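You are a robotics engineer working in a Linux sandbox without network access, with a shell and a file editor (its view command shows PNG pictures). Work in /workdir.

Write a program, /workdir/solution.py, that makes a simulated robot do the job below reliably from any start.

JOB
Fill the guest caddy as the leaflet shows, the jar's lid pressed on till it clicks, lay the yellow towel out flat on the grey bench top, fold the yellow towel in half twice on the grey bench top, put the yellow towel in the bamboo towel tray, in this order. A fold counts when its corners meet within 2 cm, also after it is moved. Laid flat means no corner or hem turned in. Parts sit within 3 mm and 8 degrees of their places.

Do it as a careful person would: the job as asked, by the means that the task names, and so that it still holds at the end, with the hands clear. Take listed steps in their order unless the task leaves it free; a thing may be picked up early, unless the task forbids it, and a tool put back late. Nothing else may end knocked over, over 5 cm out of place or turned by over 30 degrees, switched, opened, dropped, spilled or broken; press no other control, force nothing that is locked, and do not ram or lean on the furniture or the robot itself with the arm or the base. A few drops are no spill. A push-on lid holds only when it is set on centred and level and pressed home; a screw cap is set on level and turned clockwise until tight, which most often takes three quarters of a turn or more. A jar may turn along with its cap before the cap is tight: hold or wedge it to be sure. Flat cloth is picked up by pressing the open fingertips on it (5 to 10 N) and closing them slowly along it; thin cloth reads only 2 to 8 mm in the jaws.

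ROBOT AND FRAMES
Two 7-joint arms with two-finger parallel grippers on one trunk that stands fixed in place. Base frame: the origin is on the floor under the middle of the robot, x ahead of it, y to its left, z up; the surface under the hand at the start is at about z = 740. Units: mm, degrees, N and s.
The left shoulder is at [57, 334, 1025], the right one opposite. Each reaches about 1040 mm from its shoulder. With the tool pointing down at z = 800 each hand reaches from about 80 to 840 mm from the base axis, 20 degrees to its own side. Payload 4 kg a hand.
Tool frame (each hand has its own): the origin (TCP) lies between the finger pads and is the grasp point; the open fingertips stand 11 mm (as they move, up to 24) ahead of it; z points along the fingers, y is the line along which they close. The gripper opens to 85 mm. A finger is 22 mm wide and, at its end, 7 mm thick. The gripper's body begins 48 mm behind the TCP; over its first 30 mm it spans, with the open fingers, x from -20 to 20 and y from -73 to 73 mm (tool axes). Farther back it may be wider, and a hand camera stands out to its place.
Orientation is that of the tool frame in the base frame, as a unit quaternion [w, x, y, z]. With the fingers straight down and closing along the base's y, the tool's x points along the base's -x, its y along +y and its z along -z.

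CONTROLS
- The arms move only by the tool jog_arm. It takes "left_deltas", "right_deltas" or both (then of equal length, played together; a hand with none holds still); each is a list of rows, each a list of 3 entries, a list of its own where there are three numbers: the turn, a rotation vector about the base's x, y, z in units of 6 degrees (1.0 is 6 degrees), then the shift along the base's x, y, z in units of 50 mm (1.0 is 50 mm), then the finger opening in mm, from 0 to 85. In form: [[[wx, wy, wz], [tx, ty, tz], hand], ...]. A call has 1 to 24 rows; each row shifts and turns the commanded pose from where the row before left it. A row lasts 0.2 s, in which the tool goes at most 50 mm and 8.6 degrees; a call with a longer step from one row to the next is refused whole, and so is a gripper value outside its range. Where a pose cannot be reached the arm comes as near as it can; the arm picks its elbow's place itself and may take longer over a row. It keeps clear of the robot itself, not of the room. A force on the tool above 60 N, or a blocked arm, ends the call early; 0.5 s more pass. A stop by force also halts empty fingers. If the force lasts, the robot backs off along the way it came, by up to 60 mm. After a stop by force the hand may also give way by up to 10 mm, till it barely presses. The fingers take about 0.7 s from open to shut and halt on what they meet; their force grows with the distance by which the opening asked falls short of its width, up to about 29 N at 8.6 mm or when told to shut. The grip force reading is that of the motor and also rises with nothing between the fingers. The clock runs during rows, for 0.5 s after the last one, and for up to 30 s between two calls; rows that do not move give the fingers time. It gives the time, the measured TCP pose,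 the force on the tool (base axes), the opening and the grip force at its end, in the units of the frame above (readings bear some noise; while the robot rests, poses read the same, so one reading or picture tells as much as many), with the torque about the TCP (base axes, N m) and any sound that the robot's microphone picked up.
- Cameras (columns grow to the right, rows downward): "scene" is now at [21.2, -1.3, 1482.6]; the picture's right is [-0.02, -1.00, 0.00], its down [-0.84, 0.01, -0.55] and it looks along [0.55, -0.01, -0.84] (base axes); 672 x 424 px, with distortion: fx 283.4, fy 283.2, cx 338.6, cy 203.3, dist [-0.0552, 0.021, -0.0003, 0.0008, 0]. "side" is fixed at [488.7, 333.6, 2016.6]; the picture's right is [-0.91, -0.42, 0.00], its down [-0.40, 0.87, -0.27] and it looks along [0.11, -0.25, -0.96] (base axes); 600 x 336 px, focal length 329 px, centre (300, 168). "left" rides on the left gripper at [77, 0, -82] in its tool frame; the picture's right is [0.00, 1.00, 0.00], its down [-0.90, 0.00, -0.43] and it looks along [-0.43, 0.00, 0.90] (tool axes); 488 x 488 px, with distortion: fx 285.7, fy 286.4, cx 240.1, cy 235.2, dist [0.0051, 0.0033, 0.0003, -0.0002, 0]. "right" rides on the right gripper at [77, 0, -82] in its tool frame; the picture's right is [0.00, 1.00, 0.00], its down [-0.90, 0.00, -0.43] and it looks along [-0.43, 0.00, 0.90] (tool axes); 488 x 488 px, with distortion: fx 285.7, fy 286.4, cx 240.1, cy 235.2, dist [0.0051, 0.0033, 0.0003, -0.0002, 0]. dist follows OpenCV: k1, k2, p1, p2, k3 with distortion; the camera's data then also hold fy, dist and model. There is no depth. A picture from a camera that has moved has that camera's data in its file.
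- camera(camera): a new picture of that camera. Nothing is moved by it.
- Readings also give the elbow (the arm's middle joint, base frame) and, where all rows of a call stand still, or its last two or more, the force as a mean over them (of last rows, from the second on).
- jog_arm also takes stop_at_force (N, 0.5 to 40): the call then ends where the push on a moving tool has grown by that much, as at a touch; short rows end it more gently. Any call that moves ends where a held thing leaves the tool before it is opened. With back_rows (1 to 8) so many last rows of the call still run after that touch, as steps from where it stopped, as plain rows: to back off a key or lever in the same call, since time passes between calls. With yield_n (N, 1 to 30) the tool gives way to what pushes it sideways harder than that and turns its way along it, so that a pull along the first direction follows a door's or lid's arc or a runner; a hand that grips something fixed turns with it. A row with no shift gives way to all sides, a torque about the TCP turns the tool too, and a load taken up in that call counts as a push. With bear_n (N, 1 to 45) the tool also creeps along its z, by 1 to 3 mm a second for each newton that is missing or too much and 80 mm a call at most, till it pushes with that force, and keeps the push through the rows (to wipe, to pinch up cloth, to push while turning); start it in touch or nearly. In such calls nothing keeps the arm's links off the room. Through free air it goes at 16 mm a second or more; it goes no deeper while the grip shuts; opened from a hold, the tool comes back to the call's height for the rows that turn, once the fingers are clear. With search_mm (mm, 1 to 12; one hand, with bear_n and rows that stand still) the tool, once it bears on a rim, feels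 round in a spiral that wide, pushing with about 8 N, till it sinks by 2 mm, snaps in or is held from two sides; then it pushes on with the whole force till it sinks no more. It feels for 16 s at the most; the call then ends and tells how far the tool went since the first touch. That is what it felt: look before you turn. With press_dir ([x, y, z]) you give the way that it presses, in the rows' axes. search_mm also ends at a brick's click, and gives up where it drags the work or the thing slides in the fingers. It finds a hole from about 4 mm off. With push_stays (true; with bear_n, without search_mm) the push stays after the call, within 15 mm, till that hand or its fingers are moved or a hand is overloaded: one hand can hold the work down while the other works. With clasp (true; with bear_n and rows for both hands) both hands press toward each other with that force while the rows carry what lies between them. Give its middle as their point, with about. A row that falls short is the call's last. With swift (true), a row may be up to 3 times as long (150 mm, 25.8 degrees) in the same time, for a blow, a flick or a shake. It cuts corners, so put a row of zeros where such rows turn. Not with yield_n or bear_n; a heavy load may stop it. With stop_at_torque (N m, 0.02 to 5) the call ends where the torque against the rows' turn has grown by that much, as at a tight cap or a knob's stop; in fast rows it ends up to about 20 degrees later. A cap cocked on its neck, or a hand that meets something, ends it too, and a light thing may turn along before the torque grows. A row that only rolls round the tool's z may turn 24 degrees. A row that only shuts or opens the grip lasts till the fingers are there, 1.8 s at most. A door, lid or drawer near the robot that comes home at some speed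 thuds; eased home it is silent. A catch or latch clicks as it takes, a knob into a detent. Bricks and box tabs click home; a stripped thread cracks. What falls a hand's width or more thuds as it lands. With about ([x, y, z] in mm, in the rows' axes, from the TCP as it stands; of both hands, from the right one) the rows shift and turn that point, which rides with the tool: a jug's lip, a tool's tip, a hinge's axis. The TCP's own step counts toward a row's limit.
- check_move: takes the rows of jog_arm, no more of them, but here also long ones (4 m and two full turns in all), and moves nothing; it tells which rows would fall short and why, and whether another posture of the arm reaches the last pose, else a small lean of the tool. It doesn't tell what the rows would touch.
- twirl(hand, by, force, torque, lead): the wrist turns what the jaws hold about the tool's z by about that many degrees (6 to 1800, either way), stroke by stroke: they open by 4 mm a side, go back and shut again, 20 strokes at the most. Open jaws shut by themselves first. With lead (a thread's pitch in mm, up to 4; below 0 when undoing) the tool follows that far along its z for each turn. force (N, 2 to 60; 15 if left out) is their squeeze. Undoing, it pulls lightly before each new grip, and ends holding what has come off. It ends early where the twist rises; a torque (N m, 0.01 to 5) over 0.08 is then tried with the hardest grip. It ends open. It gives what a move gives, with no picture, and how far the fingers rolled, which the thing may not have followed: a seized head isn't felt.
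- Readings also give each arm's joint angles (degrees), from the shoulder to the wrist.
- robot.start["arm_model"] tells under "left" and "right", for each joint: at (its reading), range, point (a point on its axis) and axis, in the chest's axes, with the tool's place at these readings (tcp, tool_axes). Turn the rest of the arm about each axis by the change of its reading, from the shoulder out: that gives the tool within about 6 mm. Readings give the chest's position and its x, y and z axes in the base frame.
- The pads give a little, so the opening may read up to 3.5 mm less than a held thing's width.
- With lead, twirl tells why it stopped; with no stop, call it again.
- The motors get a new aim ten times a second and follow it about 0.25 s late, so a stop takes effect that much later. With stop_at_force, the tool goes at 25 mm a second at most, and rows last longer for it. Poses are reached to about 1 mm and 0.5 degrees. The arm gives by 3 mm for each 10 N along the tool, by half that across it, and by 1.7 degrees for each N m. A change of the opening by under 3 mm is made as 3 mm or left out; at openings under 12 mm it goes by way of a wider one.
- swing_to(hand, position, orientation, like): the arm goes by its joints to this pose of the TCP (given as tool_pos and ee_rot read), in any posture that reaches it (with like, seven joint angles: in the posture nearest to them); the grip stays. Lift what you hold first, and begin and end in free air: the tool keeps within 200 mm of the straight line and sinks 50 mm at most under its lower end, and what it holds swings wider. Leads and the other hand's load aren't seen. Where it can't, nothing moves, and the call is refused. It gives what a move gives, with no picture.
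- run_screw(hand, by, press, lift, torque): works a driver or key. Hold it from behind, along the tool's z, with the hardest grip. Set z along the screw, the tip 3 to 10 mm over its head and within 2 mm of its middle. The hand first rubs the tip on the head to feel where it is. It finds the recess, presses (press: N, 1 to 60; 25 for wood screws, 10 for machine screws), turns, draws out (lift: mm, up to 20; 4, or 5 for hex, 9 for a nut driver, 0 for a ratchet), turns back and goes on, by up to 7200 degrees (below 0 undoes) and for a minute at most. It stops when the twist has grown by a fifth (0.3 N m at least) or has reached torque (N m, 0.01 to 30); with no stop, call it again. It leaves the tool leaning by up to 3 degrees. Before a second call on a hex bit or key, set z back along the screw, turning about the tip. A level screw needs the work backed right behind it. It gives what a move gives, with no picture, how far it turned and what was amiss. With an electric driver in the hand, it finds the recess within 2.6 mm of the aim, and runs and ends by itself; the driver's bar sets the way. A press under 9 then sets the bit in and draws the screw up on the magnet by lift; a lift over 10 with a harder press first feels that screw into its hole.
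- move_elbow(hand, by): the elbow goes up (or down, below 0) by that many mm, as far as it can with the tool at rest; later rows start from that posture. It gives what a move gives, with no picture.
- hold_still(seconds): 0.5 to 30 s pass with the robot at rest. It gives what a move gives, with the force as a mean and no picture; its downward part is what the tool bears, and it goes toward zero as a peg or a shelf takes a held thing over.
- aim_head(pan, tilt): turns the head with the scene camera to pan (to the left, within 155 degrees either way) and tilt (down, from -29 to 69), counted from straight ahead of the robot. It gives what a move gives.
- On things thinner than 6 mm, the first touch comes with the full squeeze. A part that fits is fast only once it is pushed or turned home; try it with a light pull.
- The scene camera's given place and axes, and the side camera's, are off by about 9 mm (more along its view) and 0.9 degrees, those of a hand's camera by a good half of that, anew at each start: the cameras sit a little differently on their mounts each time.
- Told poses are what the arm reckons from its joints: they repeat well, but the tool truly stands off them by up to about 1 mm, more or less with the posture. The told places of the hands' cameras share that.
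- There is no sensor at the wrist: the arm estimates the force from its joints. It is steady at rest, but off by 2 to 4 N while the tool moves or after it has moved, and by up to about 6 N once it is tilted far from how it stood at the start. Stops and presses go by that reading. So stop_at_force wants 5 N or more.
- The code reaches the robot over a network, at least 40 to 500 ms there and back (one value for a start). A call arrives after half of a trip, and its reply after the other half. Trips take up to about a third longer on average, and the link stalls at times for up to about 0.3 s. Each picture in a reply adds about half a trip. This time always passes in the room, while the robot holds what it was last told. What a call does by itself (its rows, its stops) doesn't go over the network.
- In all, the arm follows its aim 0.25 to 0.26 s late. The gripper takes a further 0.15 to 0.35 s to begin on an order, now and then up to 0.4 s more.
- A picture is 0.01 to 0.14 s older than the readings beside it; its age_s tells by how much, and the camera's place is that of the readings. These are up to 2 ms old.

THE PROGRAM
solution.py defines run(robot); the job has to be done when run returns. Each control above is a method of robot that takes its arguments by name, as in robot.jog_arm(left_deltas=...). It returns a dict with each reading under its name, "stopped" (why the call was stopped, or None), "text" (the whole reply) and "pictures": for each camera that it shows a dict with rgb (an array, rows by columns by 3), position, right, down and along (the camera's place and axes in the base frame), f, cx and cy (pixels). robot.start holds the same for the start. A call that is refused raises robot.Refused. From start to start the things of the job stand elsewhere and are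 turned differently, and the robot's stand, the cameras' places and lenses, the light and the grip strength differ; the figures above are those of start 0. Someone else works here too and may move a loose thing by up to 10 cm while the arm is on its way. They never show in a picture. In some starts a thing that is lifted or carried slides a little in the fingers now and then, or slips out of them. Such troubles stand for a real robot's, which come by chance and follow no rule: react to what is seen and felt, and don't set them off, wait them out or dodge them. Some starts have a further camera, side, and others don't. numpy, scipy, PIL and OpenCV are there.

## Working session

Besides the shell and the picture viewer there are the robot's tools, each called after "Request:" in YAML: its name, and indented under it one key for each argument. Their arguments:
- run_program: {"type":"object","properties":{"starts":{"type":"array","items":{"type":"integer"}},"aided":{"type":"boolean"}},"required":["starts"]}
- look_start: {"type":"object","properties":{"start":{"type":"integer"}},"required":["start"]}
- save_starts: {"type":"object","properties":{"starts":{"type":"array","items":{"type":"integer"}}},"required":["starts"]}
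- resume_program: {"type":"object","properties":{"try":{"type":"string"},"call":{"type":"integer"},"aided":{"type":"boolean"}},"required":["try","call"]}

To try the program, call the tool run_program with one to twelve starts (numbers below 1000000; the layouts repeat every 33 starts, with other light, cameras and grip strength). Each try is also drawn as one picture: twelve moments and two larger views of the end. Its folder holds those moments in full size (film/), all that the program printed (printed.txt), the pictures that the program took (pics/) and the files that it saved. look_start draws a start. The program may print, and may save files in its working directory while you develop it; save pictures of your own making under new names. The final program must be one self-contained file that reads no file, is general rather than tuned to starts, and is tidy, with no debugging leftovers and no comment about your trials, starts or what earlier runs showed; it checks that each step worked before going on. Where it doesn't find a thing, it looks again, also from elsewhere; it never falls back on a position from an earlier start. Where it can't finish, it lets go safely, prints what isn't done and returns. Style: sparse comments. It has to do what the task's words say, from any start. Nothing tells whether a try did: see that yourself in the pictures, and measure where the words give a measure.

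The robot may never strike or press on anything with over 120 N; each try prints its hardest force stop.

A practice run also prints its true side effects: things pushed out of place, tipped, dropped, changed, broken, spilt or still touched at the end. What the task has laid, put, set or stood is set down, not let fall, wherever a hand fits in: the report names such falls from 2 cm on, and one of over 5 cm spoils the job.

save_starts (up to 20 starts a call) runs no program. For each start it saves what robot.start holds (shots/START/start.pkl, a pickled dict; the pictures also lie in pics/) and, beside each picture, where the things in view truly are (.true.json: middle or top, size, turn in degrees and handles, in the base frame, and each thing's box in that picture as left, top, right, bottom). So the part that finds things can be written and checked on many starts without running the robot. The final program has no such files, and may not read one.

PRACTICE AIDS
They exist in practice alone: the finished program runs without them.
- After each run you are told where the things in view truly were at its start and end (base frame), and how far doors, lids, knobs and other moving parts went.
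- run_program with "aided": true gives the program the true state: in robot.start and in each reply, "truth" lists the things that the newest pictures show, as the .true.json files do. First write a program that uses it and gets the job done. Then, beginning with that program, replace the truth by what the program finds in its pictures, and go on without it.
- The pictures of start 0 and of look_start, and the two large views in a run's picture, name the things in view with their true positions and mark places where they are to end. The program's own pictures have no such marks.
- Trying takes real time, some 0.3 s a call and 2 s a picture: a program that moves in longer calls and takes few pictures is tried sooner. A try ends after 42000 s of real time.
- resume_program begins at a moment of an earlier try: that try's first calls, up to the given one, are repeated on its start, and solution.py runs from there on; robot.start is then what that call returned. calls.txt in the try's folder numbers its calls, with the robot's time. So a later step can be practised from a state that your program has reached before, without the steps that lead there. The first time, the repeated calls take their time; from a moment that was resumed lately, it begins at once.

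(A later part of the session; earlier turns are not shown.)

```bash
cd /workdir/dev; cat p10_core.py
```

```text
"""Fills the guest caddy, then lays out, folds and puts away the yellow towel.

Lengths are in mm and angles in degrees, in the base frame unless a name says otherwise.
"""
import copy
import functools
import itertools
from collections import namedtuple

import cv2
import numpy as np
from scipy.ndimage import gaussian_filter1d, maximum_filter1d, minimum_filter1d
from scipy.optimize import least_squares
from scipy.spatial.transform import Rotation

X, Y, Z = np.eye(3)
DOWN = np.diag([-1.0, 1.0, -1.0])
BENCH_WIDTH, BENCH_DEPTH = 1140.0, 780.0
CAMERA_AT = np.array([77.0, 0.0, -82.0])
CAMERA_TILT = 25.5
JOINT_STEP = 10.0
TOOL_BALLS = np.array([[0, 0, -260, 48], [0, 0, -210, 46], [0, 0, -165, 46], [0, 0, -120, 42], [0, 30, -70, 36],
                       [0, -30, -70, 36], [0, 22, -20, 22], [0, -22, -20, 22], [0, 14, 10, 15], [0, -14, 10, 15],
                       [82, 0, -93, 32], [52, 24, -180, 28], [52, -24, -180, 28]], float)


class Trouble(Exception):
    """A step did not work out."""


# ---------------------------------------------------------------- geometry

def vec(*parts):
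    return np.hstack(parts).astype(float)


def norm(v):
    return float(np.linalg.norm(v))


def unit(v):
    return np.asarray(v, float) / max(norm(v), 1e-9)


def turn(axis, degrees):
    return cv2.Rodrigues(np.asarray(axis, float) * np.radians(degrees))[0]


def rotvec(R):
    return Rotation.from_matrix(R).as_rotvec(degrees=True)


def heading(v):
    return float(np.degrees(np.arctan2(v[1], v[0])))


def toward(degrees):
    return turn(Z, degrees) @ X


def wrap(degrees, period=360.0):
    return (degrees + period / 2) % period - period / 2


def orthonormal(M):
    u, _, v = np.linalg.svd(M)
    return u @ v


def facing(yaw, pitch=0.0):
    """Tool axes with the camera behind a hand that faces yaw; pitch swings the fingers forward."""
    return turn(Z, yaw) @ turn(Y, -pitch) @ DOWN


def tip_ahead(opening):
    return float(np.interp(opening, [0, 20, 40, 60, 85], [24, 24, 22.5, 19, 11]))


class Pose(namedtuple("Pose", "p R")):
    def __matmul__(self, other):
        return Pose(self.p + self.R @ other.p, self.R @ other.R)

    def inverse(self):
        return Pose(-self.R.T @ self.p, self.R.T)

    def apply(self, points):
        return np.asarray(points, float) @ self.R.T + self.p

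    def shifted(self, by):
        return Pose(self.p + by, self.R)

    def at_height(self, z):
        return Pose(vec(self.p[:2], z), self.R)

    def blend(self, other, t):
        return Pose(self.p + t * (other.p - self.p), turn(rotvec(other.R @ self.R.T), t) @ self.R)

    def steps_to(self, other, step, angle):
        return max(norm(other.p - self.p) / step, norm(rotvec(other.R @ self.R.T)) / angle)

    @property
    def yaw(self):
        return heading(self.R[:, 0])


def standing(x, y, z, yaw=0.0):
    return Pose(vec(x, y, z), turn(Z, yaw))


# ---------------------------------------------------------------- arms

class Chain:
    """Kinematics of one arm."""

    def __init__(self, model, chest):
        self.limits = np.array(model["range"], float)
        self.at = np.array(model["at"], float)
        self.points = np.array(model["point"], float) + chest
        self.axes = np.array([unit(a) for a in model["axis"]])
        self.tool = Pose(vec(model["tcp"]) + chest, orthonormal(np.array(model["tool_axes"]).T))
        self.upright, points, axes = self.forward(np.zeros(7))
        self.signs = np.sign(axes.sum(1))
        self.shoulder = vec(points[0, :2], points[1, 2])
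        self.lengths = np.diff(vec(points[1::2, 2], self.upright.p[2]))

    def forward(self, q):
        R, t, points, axes = np.eye(3), np.zeros(3), [], []
        for point, axis, angle in zip(self.points, self.axes, q - self.at):
            points.append(R @ point + t)
            axes.append(R @ axis)
            R = R @ turn(axis, angle)
            t = points[-1] - R @ point
        return Pose(t, R) @ self.tool, np.array(points), np.array(axes)

    def settle(self, q, goal, rounds):
        """Least joint motion onto a pose, as the arm's own controller makes it."""
        for _ in range(rounds):
            pose, points, axes = self.forward(q)
            error = np.concatenate([goal.p - pose.p, 300 * cv2.Rodrigues(goal.R @ pose.R.T)[0].ravel()])
            if norm(error) < 1:
                break
            J = np.vstack([np.cross(axes, pose.p - points).T, 300 * axes.T])
            q = q + np.degrees(J.T @ np.linalg.solve(J @ J.T + 50 * np.eye(6), error))
        return q, norm(error)

    def follow(self, q, poses):
        """Joint angles along straight moves through the poses, or None if out of reach."""
        track, here = [q], self.forward(q)[0]
        for goal in poses:
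            count = int(here.steps_to(goal, 40, 10)) + 1
            for i in range(count):
                q, error = self.settle(q, here.blend(goal, (i + 1) / count), 5)
                if error > 3:
                    return None
                track.append(q)
            here = goal
        return track

    def stations(self, q, poses):
        """Joint angles at each of the poses in turn."""
        return [q := self.follow(q, [pose])[-1] for pose in poses]

    def postures(self, goal):
        """Joint angles that reach a pose, for several places of the elbow."""
        upper, fore, hand = self.lengths
        wrist = goal.p - hand * goal.R[:, 2] - self.shoulder
        span = norm(wrist)
        if not 240 < span < upper + fore - 0.5:
            return
        along = wrist / span
        up = unit(Z - along * along[2])
        foot = (upper ** 2 - fore ** 2 + span ** 2) / (2 * span)
        for swivel in range(-75, 76, 15):
            elbow = along * foot + turn(along, swivel) @ up * np.sqrt(upper ** 2 - foot ** 2)
            u, f = unit(elbow), unit(wrist - elbow)
            bend = np.degrees(np.arccos(np.clip(u @ f, -1, 1)))
            x = unit(f - u * (u @ f))
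            shoulder = np.column_stack([x, np.cross(u, x), u])
            rest = (shoulder @ turn(Y, bend)).T @ goal.R @ self.upright.R.T
            for a, b in itertools.product(self.twists(shoulder), self.twists(rest)):
                q = wrap(vec(a, bend, b) * self.signs)
                if self.margin(q) > 0 and abs(q[0]) < 120 and abs(q[2]) < 130:
                    q, error = self.settle(q, goal, 8)
                    if error < 3:
                        yield q

    @staticmethod
    def twists(R):
        a = vec(heading(R[:2, 2]), np.degrees(np.arccos(np.clip(R[2, 2], -1, 1))), heading((-R[2, 0], R[2, 1])))
        return a, a * [1, -1, 1] + [180, 0, 180]

    def margin(self, q):
        return min((q - self.limits[:, 0]).min(), (self.limits[:, 1] - q).min())

    def body(self, q):
        """Balls (x, y, z, radius) that stand for the arm and its gripper."""
        pose, points, _ = self.forward(q)
        links = np.vstack([np.linspace(self.shoulder, points[3], 7)[:-1], np.linspace(points[3], points[5], 6)])
        return np.vstack([np.c_[links, np.full(12, 48.0)], np.c_[pose.apply(TOOL_BALLS[:, :3]), TOOL_BALLS[:, 3]]])


def apart(a, b):
    return float((np.linalg.norm(a[:, None, :3] - b[:, :3], axis=2) - a[:, 3:] - b[:, 3]).min())


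class Hand:
    """One arm and its gripper."""

    def __init__(self, rig, name):
        self.rig, self.name = rig, name
        self.side = 1 if name == "left" else -1
        self.chain = Chain(rig.state["arm_model"][name], vec(rig.state["chest position"]))
        self.grip = 85.0 if self.opening > 80 else 0.0
        self.mount, self.grey = np.zeros(6), None

    def reading(self, key):
        return self.rig.state[f"{self.name}_{key}"]

    @property
    def pose(self):
        w, x, y, z = self.reading("ee_rot")
        return Pose(vec(self.reading("tool_pos")), Rotation.from_quat([x, y, z, w]).as_matrix())

    @property
    def joints(self):
        return vec(self.reading("joint angles"))

    @property
    def opening(self):
        return self.reading("opening")

    @property
    def force(self):
        return vec(self.reading("contact_force"))

    def awkwardness(self, q):
        bench = self.rig.bench
        pose, points, _ = self.chain.forward(q)
        elbow, wrist = points[3], points[5]
        gap = min(*bench.room([elbow, wrist, *pose.apply([[0, 0, -150], CAMERA_AT])]) - [50, 46, 42, 25],
                  min(elbow[2], wrist[2]) - bench.z - 100)
        balls = pose.apply(TOOL_BALLS[:, :3])
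        near = min([(shape.distance(at, balls) - TOOL_BALLS[:, 3]).min() for shape, at in self.rig.obstacles], default=np.inf)
        return (max(0, 40 - gap) ** 2 / 120 + max(0, 18 - near) ** 2 / 25
                + max(0, 14 - self.chain.margin(q)) ** 2 / 12 + max(0, 10 - abs(q[1])) / 10
                + max(0, 210 - norm(elbow[:2])) / 10 + max(0, 130 - self.side * elbow[1]) / 40)

    def strain(self, track):
        """How awkward a run of postures is, not counting a way out of the first; from 10 on it is not safe."""
        if track is None:
            return np.inf
        costs = [self.awkwardness(q) for q in track]
        while len(costs) > 1 and costs[1] < costs[0] + 0.05:
            del costs[0]
        jump = np.abs(np.diff(track, axis=0)).max() if len(track) > 1 else 0
        return max(costs) + max(0, jump - 22) / 3

    def eased(self, pose, axis=None):
        """The pose, leant about the fingertips just enough to be well within reach."""
        upper, fore, hand = self.chain.lengths
        tips = pose.apply([0, 0, 24])
        axis = unit(np.cross(tips - self.chain.shoulder, Z)) if axis is None else axis
        for lean in sorted(range(-60, 80, 2), key=abs):
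            R = turn(axis, lean) @ pose.R
            wrist = tips - (hand + 24) * R[:, 2] - self.chain.shoulder
            span = norm(wrist)
            if 290 < span < 708:
                inner = np.degrees(np.arccos((span ** 2 + fore ** 2 - upper ** 2) / (2 * span * fore)))
                forearm = turn(unit(np.cross(Z, wrist)), inner) @ unit(wrist)
                if forearm @ R[:, 2] > np.cos(np.radians(103)):
                    return Pose(tips - 24 * R[:, 2], R)
        return pose

    def clear(self, track):
        """Whether a run of postures keeps away from the other arm as it stands."""
        other = self.rig.other(self)
        there = other.chain.body(other.joints)
        gaps = [apart(self.chain.body(q), there) for q in track]
        return min(gaps) > min(12, gaps[0] - 2)

    def ways(self, poses, limit=10.0):
        """Strain and first joint angles of the ways through the poses, best first."""
        found = []
        for q in self.chain.postures(poses[0]):
            if (q[5] > -25 or self.joints[5] < 0) and self.awkwardness(q) < limit:
                strain = max(self.awkwardness(q), self.strain(self.chain.follow(q, poses[1:])))
                if strain < limit:
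                    found.append((strain, q))
        return sorted(found, key=lambda way: way[0] + norm(way[1] - self.joints) / 400)

    def can_swing(self, a, b):
        track = [a + (b - a) * t for t in np.linspace(0, 1, int(np.abs(b - a).max() / 10) + 2)]
        places = np.array([self.chain.forward(q)[0].p for q in track])
        line = np.linspace(places[0], places[-1], len(places))
        return (self.strain(track) < 10 and self.clear(track) and (places - line)[:, 2].min() > -20
                and np.linalg.norm(places - line, axis=1).max() < 70)

    def swing(self, goal, q):
        x, y, z, w = Rotation.from_matrix(goal.R).as_quat()
        self.rig.call("swing_to", hand=self.name, position=goal.p.tolist(), orientation=[w, x, y, z], like=q.tolist())
        if self.rig.stopped:
            raise Trouble(self.rig.stopped)

    def swing_route(self, a, b, depth=3):
        """Postures that keep a swing from a to b near the straight line."""
        if self.can_swing(a, b):
            return [b]
        if depth == 0:
            return None
        middle = (a + b) / 2
        place = (self.chain.forward(a)[0].p + self.chain.forward(b)[0].p) / 2
        middle, error = self.chain.settle(middle, Pose(place, self.chain.forward(middle)[0].R), 12)
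        if error > 3:
            return None
        first, second = self.swing_route(a, middle, depth - 1), self.swing_route(middle, b, depth - 1)
        return first and second and first + second

    def route(self, goal, then=(), heed=True):
        """Strain, arrival posture and swings (none for a straight move) of the best way to a pose."""
        track = self.chain.follow(self.joints, [goal])
        best = np.inf, None, []
        if track is not None and (not heed or self.clear(track)):
            best = max(self.strain(track), self.strain(self.chain.follow(track[-1], then))), track[-1], []
        for strain, q in self.ways([goal, *then], min(10, best[0] - 1.5)) if best[0] > 2 else ():
            swings = self.swing_route(self.joints, q) if heed else [q]
            if swings:
                return strain + 1.5, q, swings
        return best

    def travel(self, goal, then=(), grip=None):
        """Goes through free air to a pose, in a posture that also suits the poses after it."""
        strain, _, swings = self.route(goal, then)
        if strain >= 10:
            raise Trouble(f"the {self.name} hand has no safe way to {goal.p.round()}")
        for q in swings:
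            self.swing(goal if q is swings[-1] else self.chain.forward(q)[0], q)
        if not swings:
            self.move(goal, grip=grip)
        elif grip is not None:
            self.set_grip(grip)

    def move(self, *poses, grip=None, **options):
        if grip is not None:
            self.grip = float(grip)
        self.rig.move({self: poses}, **options)

    def shift(self, by, **options):
        self.move(self.pose.shifted(by), **options)

    def home_in(self, goal, within=0.45, tries=5):
        for _ in range(tries):
            if norm((self.pose.p - goal.p)[:2]) < within and self.pose.steps_to(goal, 1.5, 0.5) < 1:
                return
            self.move(goal)

        if opening != self.grip:
            self.grip = float(opening)
            self.stay(1)

    def stay(self, rows, **options):
        self.rig.play({self: [(self.pose, self.grip)] * rows}, **options)

    def park(self):
        self.travel(self.eased(Pose(self.rig.bench.at(170, self.side * 360, 280), facing(self.side * 80))))

    def look(self):
        view = View(self.rig.picture(self.name), self)
        if self.grey is None:
            self.grey = view.grey(self.rig.bench)
        return view

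    def look_at(self, target, yaw, pitch, distance):
        """Takes a picture with a point in the middle of the part that the fingers leave free."""
        for aside, more in itertools.product((0, -25, 25, -50, 50), (0, 12, -12, 24)):
            R = facing(yaw + aside, pitch + more)
            pose = Pose(target - R @ (CAMERA_AT + distance * turn(Y, -10) @ Z), R)
            if self.route(pose)[0] < 5:
                self.travel(pose, grip=85)
                return self.look()
        raise Trouble(f"the {self.name} hand cannot look at {target.round()}")


class Rig:
    """The robot, with its newest readings."""

    def __init__(self, robot):
        self.robot = robot
        self.state = dict(robot.start)
        self.stopped, self.text = None, ""
        self.bench, self.obstacles = None, []
        self.hands = self.left, self.right = Hand(self, "left"), Hand(self, "right")

    def call(self, control, **arguments):
        try:
            reply = getattr(self.robot, control)(**arguments)
        except self.robot.Refused as refusal:
            raise Trouble(f"{control} was refused: {refusal}") from refusal
        self.state.update(reply)
        self.stopped, self.text = reply.get("stopped"), reply.get("text", "")
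        return reply

    def picture(self, camera):
        return self.call("camera", camera=camera)["pictures"][camera]

    def wait(self, seconds):
        self.call("hold_still", seconds=seconds)

    def other(self, hand):
        return self.left if hand is self.right else self.right

    def play(self, tracks, **options):
        """Plays a list of (pose, opening) for each hand, one entry to a row."""
        rows = {}
        for hand, track in tracks.items():
            before = [hand.pose] + [pose for pose, _ in track]
            rows[f"{hand.name}_deltas"] = [
                [(rotvec(b.R @ a.R.T) / 6).tolist(), ((b.p - a.p) / 50).tolist(), float(np.clip(opening, 0, 85))]
                for a, (b, opening) in zip(before, track)]
            hand.grip = float(track[-1][1])
        for first in range(0, len(track), 24):
            self.call("jog_arm", **{key: value[first:first + 24] for key, value in rows.items()}, **options)
            if self.stopped:
                break

    def move(self, paths, step=40.0, angle=8.0, may_stop=False, **options):
        """Moves the hands together, in straight lines through equally many poses."""
        paths = {hand: [hand.pose, *path] for hand, path in paths.items()}
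        legs = [max(path[i].steps_to(path[i + 1], step, angle) for path in paths.values())
                for i in range(len(next(iter(paths.values()))) - 1)]
        marks = np.cumsum([0, *np.maximum(legs, 1e-6)])

        def pose_at(hand, time):
            t = np.interp(time, marks, np.arange(len(marks)))
            i = min(int(t), len(legs) - 1)
            return paths[hand][i].blend(paths[hand][i + 1], t - i)

        # Rows that ask for fast joints make the arm throw its elbow outward, so they are shortened.
        times = np.linspace(0, marks[-1], int(np.ceil(marks[-1])) + 1)
        effort = np.ones(len(times) - 1)
        for hand in paths:
            track = [hand.joints]
            for time in times[1:]:
                track.append(hand.chain.settle(track[-1], pose_at(hand, time), 5)[0])
            effort = np.maximum(effort, np.abs(np.diff(track, axis=0)).max(1) / JOINT_STEP)
        spent = np.cumsum([0, *np.minimum(effort, 4)])
        times = np.interp(np.linspace(0, spent[-1], int(np.ceil(spent[-1] - 1e-6)) + 1)[1:], spent, times)
        self.play({hand: [(pose_at(hand, time), hand.grip) for time in times] for hand in paths}, **options)
        if self.stopped and not may_stop and "stop_at_force" not in options:
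            raise Trouble(self.stopped)
        for hand, path in paths.items():
            if not self.stopped and "bear_n" not in options and hand.pose.steps_to(path[-1], 15, 6) > 1:
                raise Trouble(f"the {hand.name} hand fell short of {path[-1].p.round()}")


class Bench:
    """The bench top, which has walls at its sides and back."""

    def __init__(self, front, left, z):
        self.front, self.left, self.z = front, left, z

    @property
    def right(self):
        return self.left - BENCH_WIDTH

    @property
    def middle(self):
        return self.left - BENCH_WIDTH / 2

    def at(self, x, y, height=0.0):
        return vec(self.front + x, self.middle + y, self.z + height)

    def room(self, points):
        """How far points are from the walls, and from whatever leans on the back one."""
        x, y, z = np.transpose(points)
        back = self.front + np.minimum(BENCH_DEPTH, 585 + 0.7 * (z - self.z))
        return np.minimum(BENCH_WIDTH / 2 - abs(y - self.middle), back - x)
```

```bash
cd /workdir/dev; cat p20_vision.py p25_bench.py p40_outline.py
```

```text
# ---------------------------------------------------------------- pictures

def block(x, y, z):
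    return np.array(list(itertools.product(x, y, z)), float)


def gripper_blocks(opening, knuckle_width=20):
    """Corners of convex parts that enclose the gripper, in the tool frame."""
    half, tip = opening / 2, tip_ahead(opening)
    parts = [block((-21, 21), (-45, 45), (-80, -46)), block((-38, 38), (-45, 45), (-150, -80))]
    for s in (-1, 1):
        knuckle = block((-knuckle_width, knuckle_width), (s * half, s * (half + 27)), (tip - 52, tip - 40))
        parts.append(np.vstack([block((-11, 11), (s * half, s * (half + 8)), (tip,)),
                                block((-11, 11), (s * half, s * (half + 14)), (tip - 40,))]))
        parts.append(np.vstack([knuckle, block((-20, 20), (s * 10, s * (62 + half / 4)), (-80,))]))
    return parts


class View:
    """A picture and the geometry of its camera."""

    def __init__(self, picture, hand=None):
        self.rgb = picture["rgb"].astype(np.float32)
        self.told = Pose(vec(picture["position"]),
                         orthonormal(np.array([picture["right"], picture["down"], picture["along"]]).T))
        self.focal = vec(picture["f"], picture.get("fy", picture["f"]))
        self.centre = vec(picture["cx"], picture["cy"])
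        self.dist = vec(picture.get("dist", np.zeros(5)))
        self.hand = hand
        self.free = np.ones(self.rgb.shape[:2], np.uint8)
        if hand:
            self.tool = hand.pose
            for part in gripper_blocks(hand.opening):
                self.hide(self.tool.apply(part), 14)

    def camera(self, mount=None):
        if self.hand is None:
            return self.told
        mount = self.hand.mount if mount is None else mount
        return self.told @ Pose(mount[:3], turn(mount[3:], 1))

    def project(self, points, mount=None):
        eye = self.camera(mount)
        local = (np.asarray(points, float) - eye.p) @ eye.R
        x, y = np.moveaxis(np.clip(local[..., :2] / np.maximum(local[..., 2:], 5), -2.5, 2.5), -1, 0)
        k1, k2, p1, p2, _ = self.dist
        r = x * x + y * y
        gain = 1 + k1 * r + k2 * r * r
        bent = [x * gain + 2 * p1 * x * y + p2 * (r + 2 * x * x), y * gain + p1 * (r + 2 * y * y) + 2 * p2 * x * y]
        return np.stack(bent, -1) * self.focal + self.centre

    def locate(self, pixels, z):
        """Where the rays through the pixels meet a level plane."""
        eye = self.camera()
        flat = cv2.undistortPoints((np.reshape(pixels, (-1, 1, 2)) - self.centre) / self.focal, np.eye(3), self.dist)
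        rays = np.c_[flat[:, 0], np.ones(len(flat))] @ eye.R.T
        return eye.p + rays * ((z - eye.p[2]) / np.minimum(rays[:, 2:], -1e-3))

    def hide(self, points, margin=2):
        hull = cv2.convexHull(self.project(points).round().astype(np.int32))
        cv2.fillPoly(self.free, [hull], 0)
        cv2.polylines(self.free, [hull], True, 0, margin)

    def read(self, image, pixels, how=cv2.INTER_LINEAR):
        pixels = np.asarray(pixels, np.float32)
        return cv2.remap(image, pixels.reshape(len(pixels), -1, 2), None, how).reshape(pixels.shape[:-1] + image.shape[2:])

    def shows(self, pixels):
        inside = ((pixels > 3) & (pixels < np.array(self.free.shape[::-1]) - 4)).all(-1)
        return inside & (self.read(self.free, pixels, cv2.INTER_NEAREST) > 0)

    def grey(self, bench):
        """The colour in which this picture shows the bench top."""
        grid = Grid(bench.front + 30, bench.front + 580, bench.right + 30, bench.left - 30, 10)
        pixels = self.project(grid.points(bench.z))
        colours = self.read(self.rgb, pixels)[self.shows(pixels)]
        dull = colours[(np.ptp(colours, axis=1) < 0.25 * colours.max(1)) & (colours.max(1) > 50)]
        return np.median(dull if len(dull) > 20 else self.rgb.reshape(-1, 3), axis=0) + 1

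    def chroma(self):
        """Hue and saturation as a point in the plane, with the bench's grey at its origin."""
        hue, saturation, _ = cv2.split(cv2.cvtColor(cv2.blur(self.rgb, (3, 3)) / self.hand.grey, cv2.COLOR_RGB2HSV))
        return np.dstack(cv2.polarToCart(saturation, hue, angleInDegrees=True))

    def edge_distances(self):
        """For each of 8 directions, how many pixels away the nearest edge runs that way."""
        smooth = cv2.GaussianBlur(self.rgb, (0, 0), 0.8)
        dx, dy = cv2.Sobel(smooth, -1, 1, 0), cv2.Sobel(smooth, -1, 0, 1)
        channel = (dx ** 2 + dy ** 2).argmax(2)[..., None]
        dx, dy = (np.take_along_axis(d, channel, 2)[..., 0] for d in (dx, dy))
        edges = cv2.Canny(dx.astype(np.int16), dy.astype(np.int16), 12, 24, L2gradient=True) > 0
        direction = np.degrees(np.arctan2(dy, dx)) + 90
        return np.array([cv2.distanceTransform((~edges | (np.abs(wrap(direction - 22.5 * i, 180)) > 24)).astype(np.uint8),
                                               cv2.DIST_L2, 3) for i in range(8)])

    def edge_match(self, pixels, tangents, slack):
        """How well edges run through the pixels, give or take slack times the tangents' length."""
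        direction = np.round(np.arctan2(tangents[..., 1], tangents[..., 0]) * 8 / np.pi).astype(int) % 8
        column, row = np.moveaxis(np.clip(pixels + 0.5, 0, np.array(self.free.shape[::-1]) - 1).astype(int), -1, 0)
        tolerance = 1 + 0.7 * slack * np.median(np.linalg.norm(tangents[0], axis=-1))
        return 1 / (1 + (self.edge_distances[direction, row, column] / tolerance) ** 2)

    def trace(self, pose, contour, mount=None):
        """A contour's pixels and normals, and which of them are in sight."""
        pixels = self.project(pose.apply(contour[:, :3]), mount)
        normals = (self.project(pose.apply(contour[:, :3] + contour[:, 3:]), mount) - pixels) @ [[0, -1], [1, 0]]
        return pixels, normals / (np.linalg.norm(normals, axis=1, keepdims=True) + 1e-9), self.shows(pixels[None])[0]

    def nearest_edges(self, pixels, normals, reach):
        """The strongest edge within reach along each normal, and whether there is one."""
        steps = np.arange(-reach - 0.75, reach + 0.76, 0.25)
        probes = pixels[:, None] + steps[:, None] * normals[:, None]
        profile = sum(self.read(self.rgb, probes + side * normals[:, None, ::-1] * [1, -1], cv2.INTER_CUBIC) for side in (-1, 0, 1))
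        slope = np.linalg.norm(profile[:, 4:] - profile[:, :-4], axis=2) / 3
        before, here, after = slope[:, :-2], slope[:, 1:-1], slope[:, 2:]
        peaks = here * ((here >= before) & (here >= after)) / (1 + (steps[3:-3] / reach) ** 2)
        at = np.arange(len(pixels)), peaks.argmax(1)
        between = 0.125 * (before[at] - after[at]) / np.minimum(before[at] - 2 * here[at] + after[at], -1e-6)
        return pixels + normals * (steps[3:-3][at[1]] + between)[:, None], peaks[at] > 3

    def plan(self, grid, z):
        """The picture laid out on a level plane, and where it is valid."""
        pixels = self.project(grid.points(z))
        return self.read(self.rgb, pixels), self.shows(pixels)


class Grid:
    """Cells of a plan view; rows run along x and columns along y."""

    def __init__(self, x0, x1, y0, y1, cell):
        self.origin, self.cell = vec(x0, y0), cell
        self.shape = int((x1 - x0) / cell) + 1, int((y1 - y0) / cell) + 1

    def place(self, cells):
        return self.origin + np.asarray(cells, float) * self.cell

    def points(self, z):
        return np.dstack([self.place(np.dstack(np.indices(self.shape))), np.full(self.shape, z)])


def find_bench(views, z=740.0):
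    """The bench, from the shadow lines at the foot of its side walls and the drop at its front edge."""
    grid = Grid(30, 900, -900, 900, 3)
    depth, width = 160, int(BENCH_WIDTH / 3)
    sides = fronts = 0
    for view in views:
        slack = 6 if view.hand else 45
        rgb, valid = view.plan(grid, z)
        light = cv2.GaussianBlur(np.log(rgb.mean(2) + 10), (0, 0), 1.2)
        valid = cv2.erode(valid.astype(np.uint8), np.ones((15, 15)))
        lines = np.cumsum(valid * np.clip(np.minimum(np.roll(light, 7, 1), np.roll(light, -7, 1)) - light, 0, 0.2), 0)
        drops = np.cumsum(valid * np.clip(np.roll(light, -2, 0) - np.roll(light, 2, 0), -0.4, 0.4), 1)
        lines = gaussian_filter1d(maximum_filter1d(lines[depth:] - lines[:-depth], slack // 3 + 1, 1), slack / 6 + 1, 1)
        sides += lines[:, width:] + lines[:, :-width]
        fronts += gaussian_filter1d((drops[:, width:] - drops[:, :-width])[:-depth], slack / 12 + 0.5, 0)
    column = (3 * sides + fronts).max(0).argmax()
    front, right = grid.place([fronts[:, column].argmax(), column])
    return Bench(front, right + BENCH_WIDTH, z)


# ---------------------------------------------------------------- seeing the towel

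TOWEL_SHORT, TOWEL_LONG = 294.0, 392.0
Corner = namedtuple("Corner", "p inward angle sides")


class Quad(namedtuple("Quad", "points corners gap")):
    """Far left, near left, near right and far right; corners has None where the outline has no square one."""

    @property
    def sides(self):
        """Lengths of the left, near, right and far side."""
        return np.linalg.norm(np.roll(self.points, -1, 0) - self.points, axis=1)

    @property
    def yaw(self):
        return heading(self.points[0] - self.points[1] + self.points[3] - self.points[2])


def yellowness(rgb, grey):
    """Above 1 for the towel, below 1 for wood; glare pales them both."""
    r, g, b = np.moveaxis(rgb / grey, -1, 0)
    return (np.minimum(r, g) - b) / (np.maximum(r, g) + 0.08) / np.interp(rgb[..., 0], [190, 245], [0.41, 0.315])


def fit_line(points):
    middle = points.mean(0)
    along = np.linalg.svd(points - middle, full_matrices=False)[2][0]
    return middle, along * np.sign(along @ (points[-1] - points[0]))


def cross(a, b):
    return a[..., 0] * b[..., 1] - a[..., 1] * b[..., 0]


def meet(first, second):
    (p, u), (q, v) = first, second
    return p + u * cross(q - p, v) / cross(u, v)


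def see_towel(views, bench, z, cell=1.5):
    """The outline of the largest yellow patch, laid on a level plane."""
    grid = Grid(bench.front - 60, bench.front + BENCH_DEPTH - 60, bench.right, bench.left, cell)
    score, seen = np.zeros(grid.shape), np.zeros(grid.shape, bool)
    for view in views:
        rgb, valid = view.plan(grid, z)
        fresh = valid & ~seen
        score[fresh] = yellowness(rgb[fresh], view.grey(bench))
        seen |= valid
    core = cv2.morphologyEx((score > 1).astype(np.uint8), cv2.MORPH_OPEN, np.ones((3, 3)))
    count, labels = cv2.connectedComponents(cv2.dilate(core, np.ones((5, 5))) & (score > 0.6))
    weight = np.bincount(labels[core > 0], minlength=count)
    if weight.max() * cell ** 2 < 2500:
        return None
    mask = (labels == weight.argmax()).astype(np.uint8)
    cells = max(cv2.findContours(mask, cv2.RETR_EXTERNAL, cv2.CHAIN_APPROX_NONE)[0], key=len)[:, 0, ::-1]
    blind = cv2.dilate((~seen).astype(np.uint8), np.ones((7, 7)), borderValue=1)[tuple(cells.T)] > 0
    return Outline(gaussian_filter1d(grid.place(cells), 1.2, axis=0, mode="wrap"), blind)


class Outline:
    """The towel's silhouette as an anticlockwise rim with a point at each millimetre; blind marks where sight ends."""

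    def __init__(self, rim, blind):
        run = np.cumsum(np.linalg.norm(rim - np.roll(rim, 1, 0), axis=1))
        marks = np.arange(run[0], run[-1])
        self.rim = np.c_[np.interp(marks, run, rim[:, 0]), np.interp(marks, run, rim[:, 1])]
        self.blind = np.interp(marks, run, blind) > 0
        if cross(self.rim, np.roll(self.rim, -1, 0)).sum() < 0:
            self.rim, self.blind = self.rim[::-1], self.blind[::-1]
        self.area = cross(self.rim, np.roll(self.rim, -1, 0)).sum() / 2
        self.middle = self.rim.mean(0)
        self.corners = self.find_corners()

    def depth(self, point):
        """How far inside the silhouette a point lies."""
        return cv2.pointPolygonTest(self.rim.astype(np.float32), tuple(map(float, point[:2])), True)

    def straight_run(self, start, way):
        """The rim points from one of them on, as far as they keep to a line."""
        order = (start + way * np.arange(min(450, len(self.rim) // 2))) % len(self.rim)
        points, end = self.rim[order], 20
        while end + 5 < len(points) and not self.blind[order[end:end + 5]].any():
            chord = unit(points[end + 5] - points[3])
            if np.abs(cross(points[3:end + 5] - points[3], chord)).max() > 2.5 + end / 70:
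                break
            end += 5
        return points[3:end]

    def find_corners(self):
        back, ahead = np.roll(self.rim, 20, 0) - self.rim, np.roll(self.rim, -20, 0) - self.rim
        angles = np.degrees(np.arctan2(cross(ahead, back), (ahead * back).sum(1))) % 360
        sharpest = minimum_filter1d(angles, 31, mode="wrap")
        clear = ~maximum_filter1d(self.blind, 41, mode="wrap")
        corners = []
        for i in np.flatnonzero((angles == sharpest) & (angles < 140) & clear):
            runs = [self.straight_run(i, way) for way in (1, -1)]
            (_, u), (_, v) = lines = [fit_line(run[:50]) for run in runs]
            tip = meet(*lines) if abs(cross(u, v)) > 0.3 else self.rim[i]
            tip = tip if norm(tip - self.rim[i]) < 8 else self.rim[i]
            angle = np.degrees(np.arccos(np.clip(u @ v, -1, 1)))
            corners.append(Corner(tip, heading(u + v), angle, [run[-1] - tip for run in runs]))
        return corners

    def quad(self):
        box = cv2.boxPoints(cv2.minAreaRect(self.rim.astype(np.float32)))
        yaw = wrap(heading(box[1] - box[0]), 90)
        points, corners = [], []
        for outward in yaw + np.array([45, 135, 225, 315]):
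            tip = self.rim[(self.rim @ toward(outward)[:2]).argmax()]
            corner = next((c for c in self.corners if norm(c.p - tip) < 10 and abs(c.angle - 90) < 20), None)
            points.append(corner.p if corner else tip)
            corners.append(corner)
        polygon = np.float32(points)
        gap = max(abs(cv2.pointPolygonTest(polygon, tuple(p), True)) for p in self.rim[::4].tolist())
        return Quad(np.array(points), corners, np.inf if self.blind.any() else gap)

    def short_hems(self):
        """Pairs of square corners with a short hem between them, which runs anticlockwise."""
        square = [c for c in self.corners if abs(c.angle - 90) < 18]
        return [(a, b) for a, b in itertools.permutations(square, 2) if -30 < norm(b.p - a.p) - TOWEL_SHORT < 12
                and abs(wrap(heading(b.p - a.p) - a.inward + 45)) < 15 and abs(wrap(heading(a.p - b.p) - b.inward - 45)) < 15]
```

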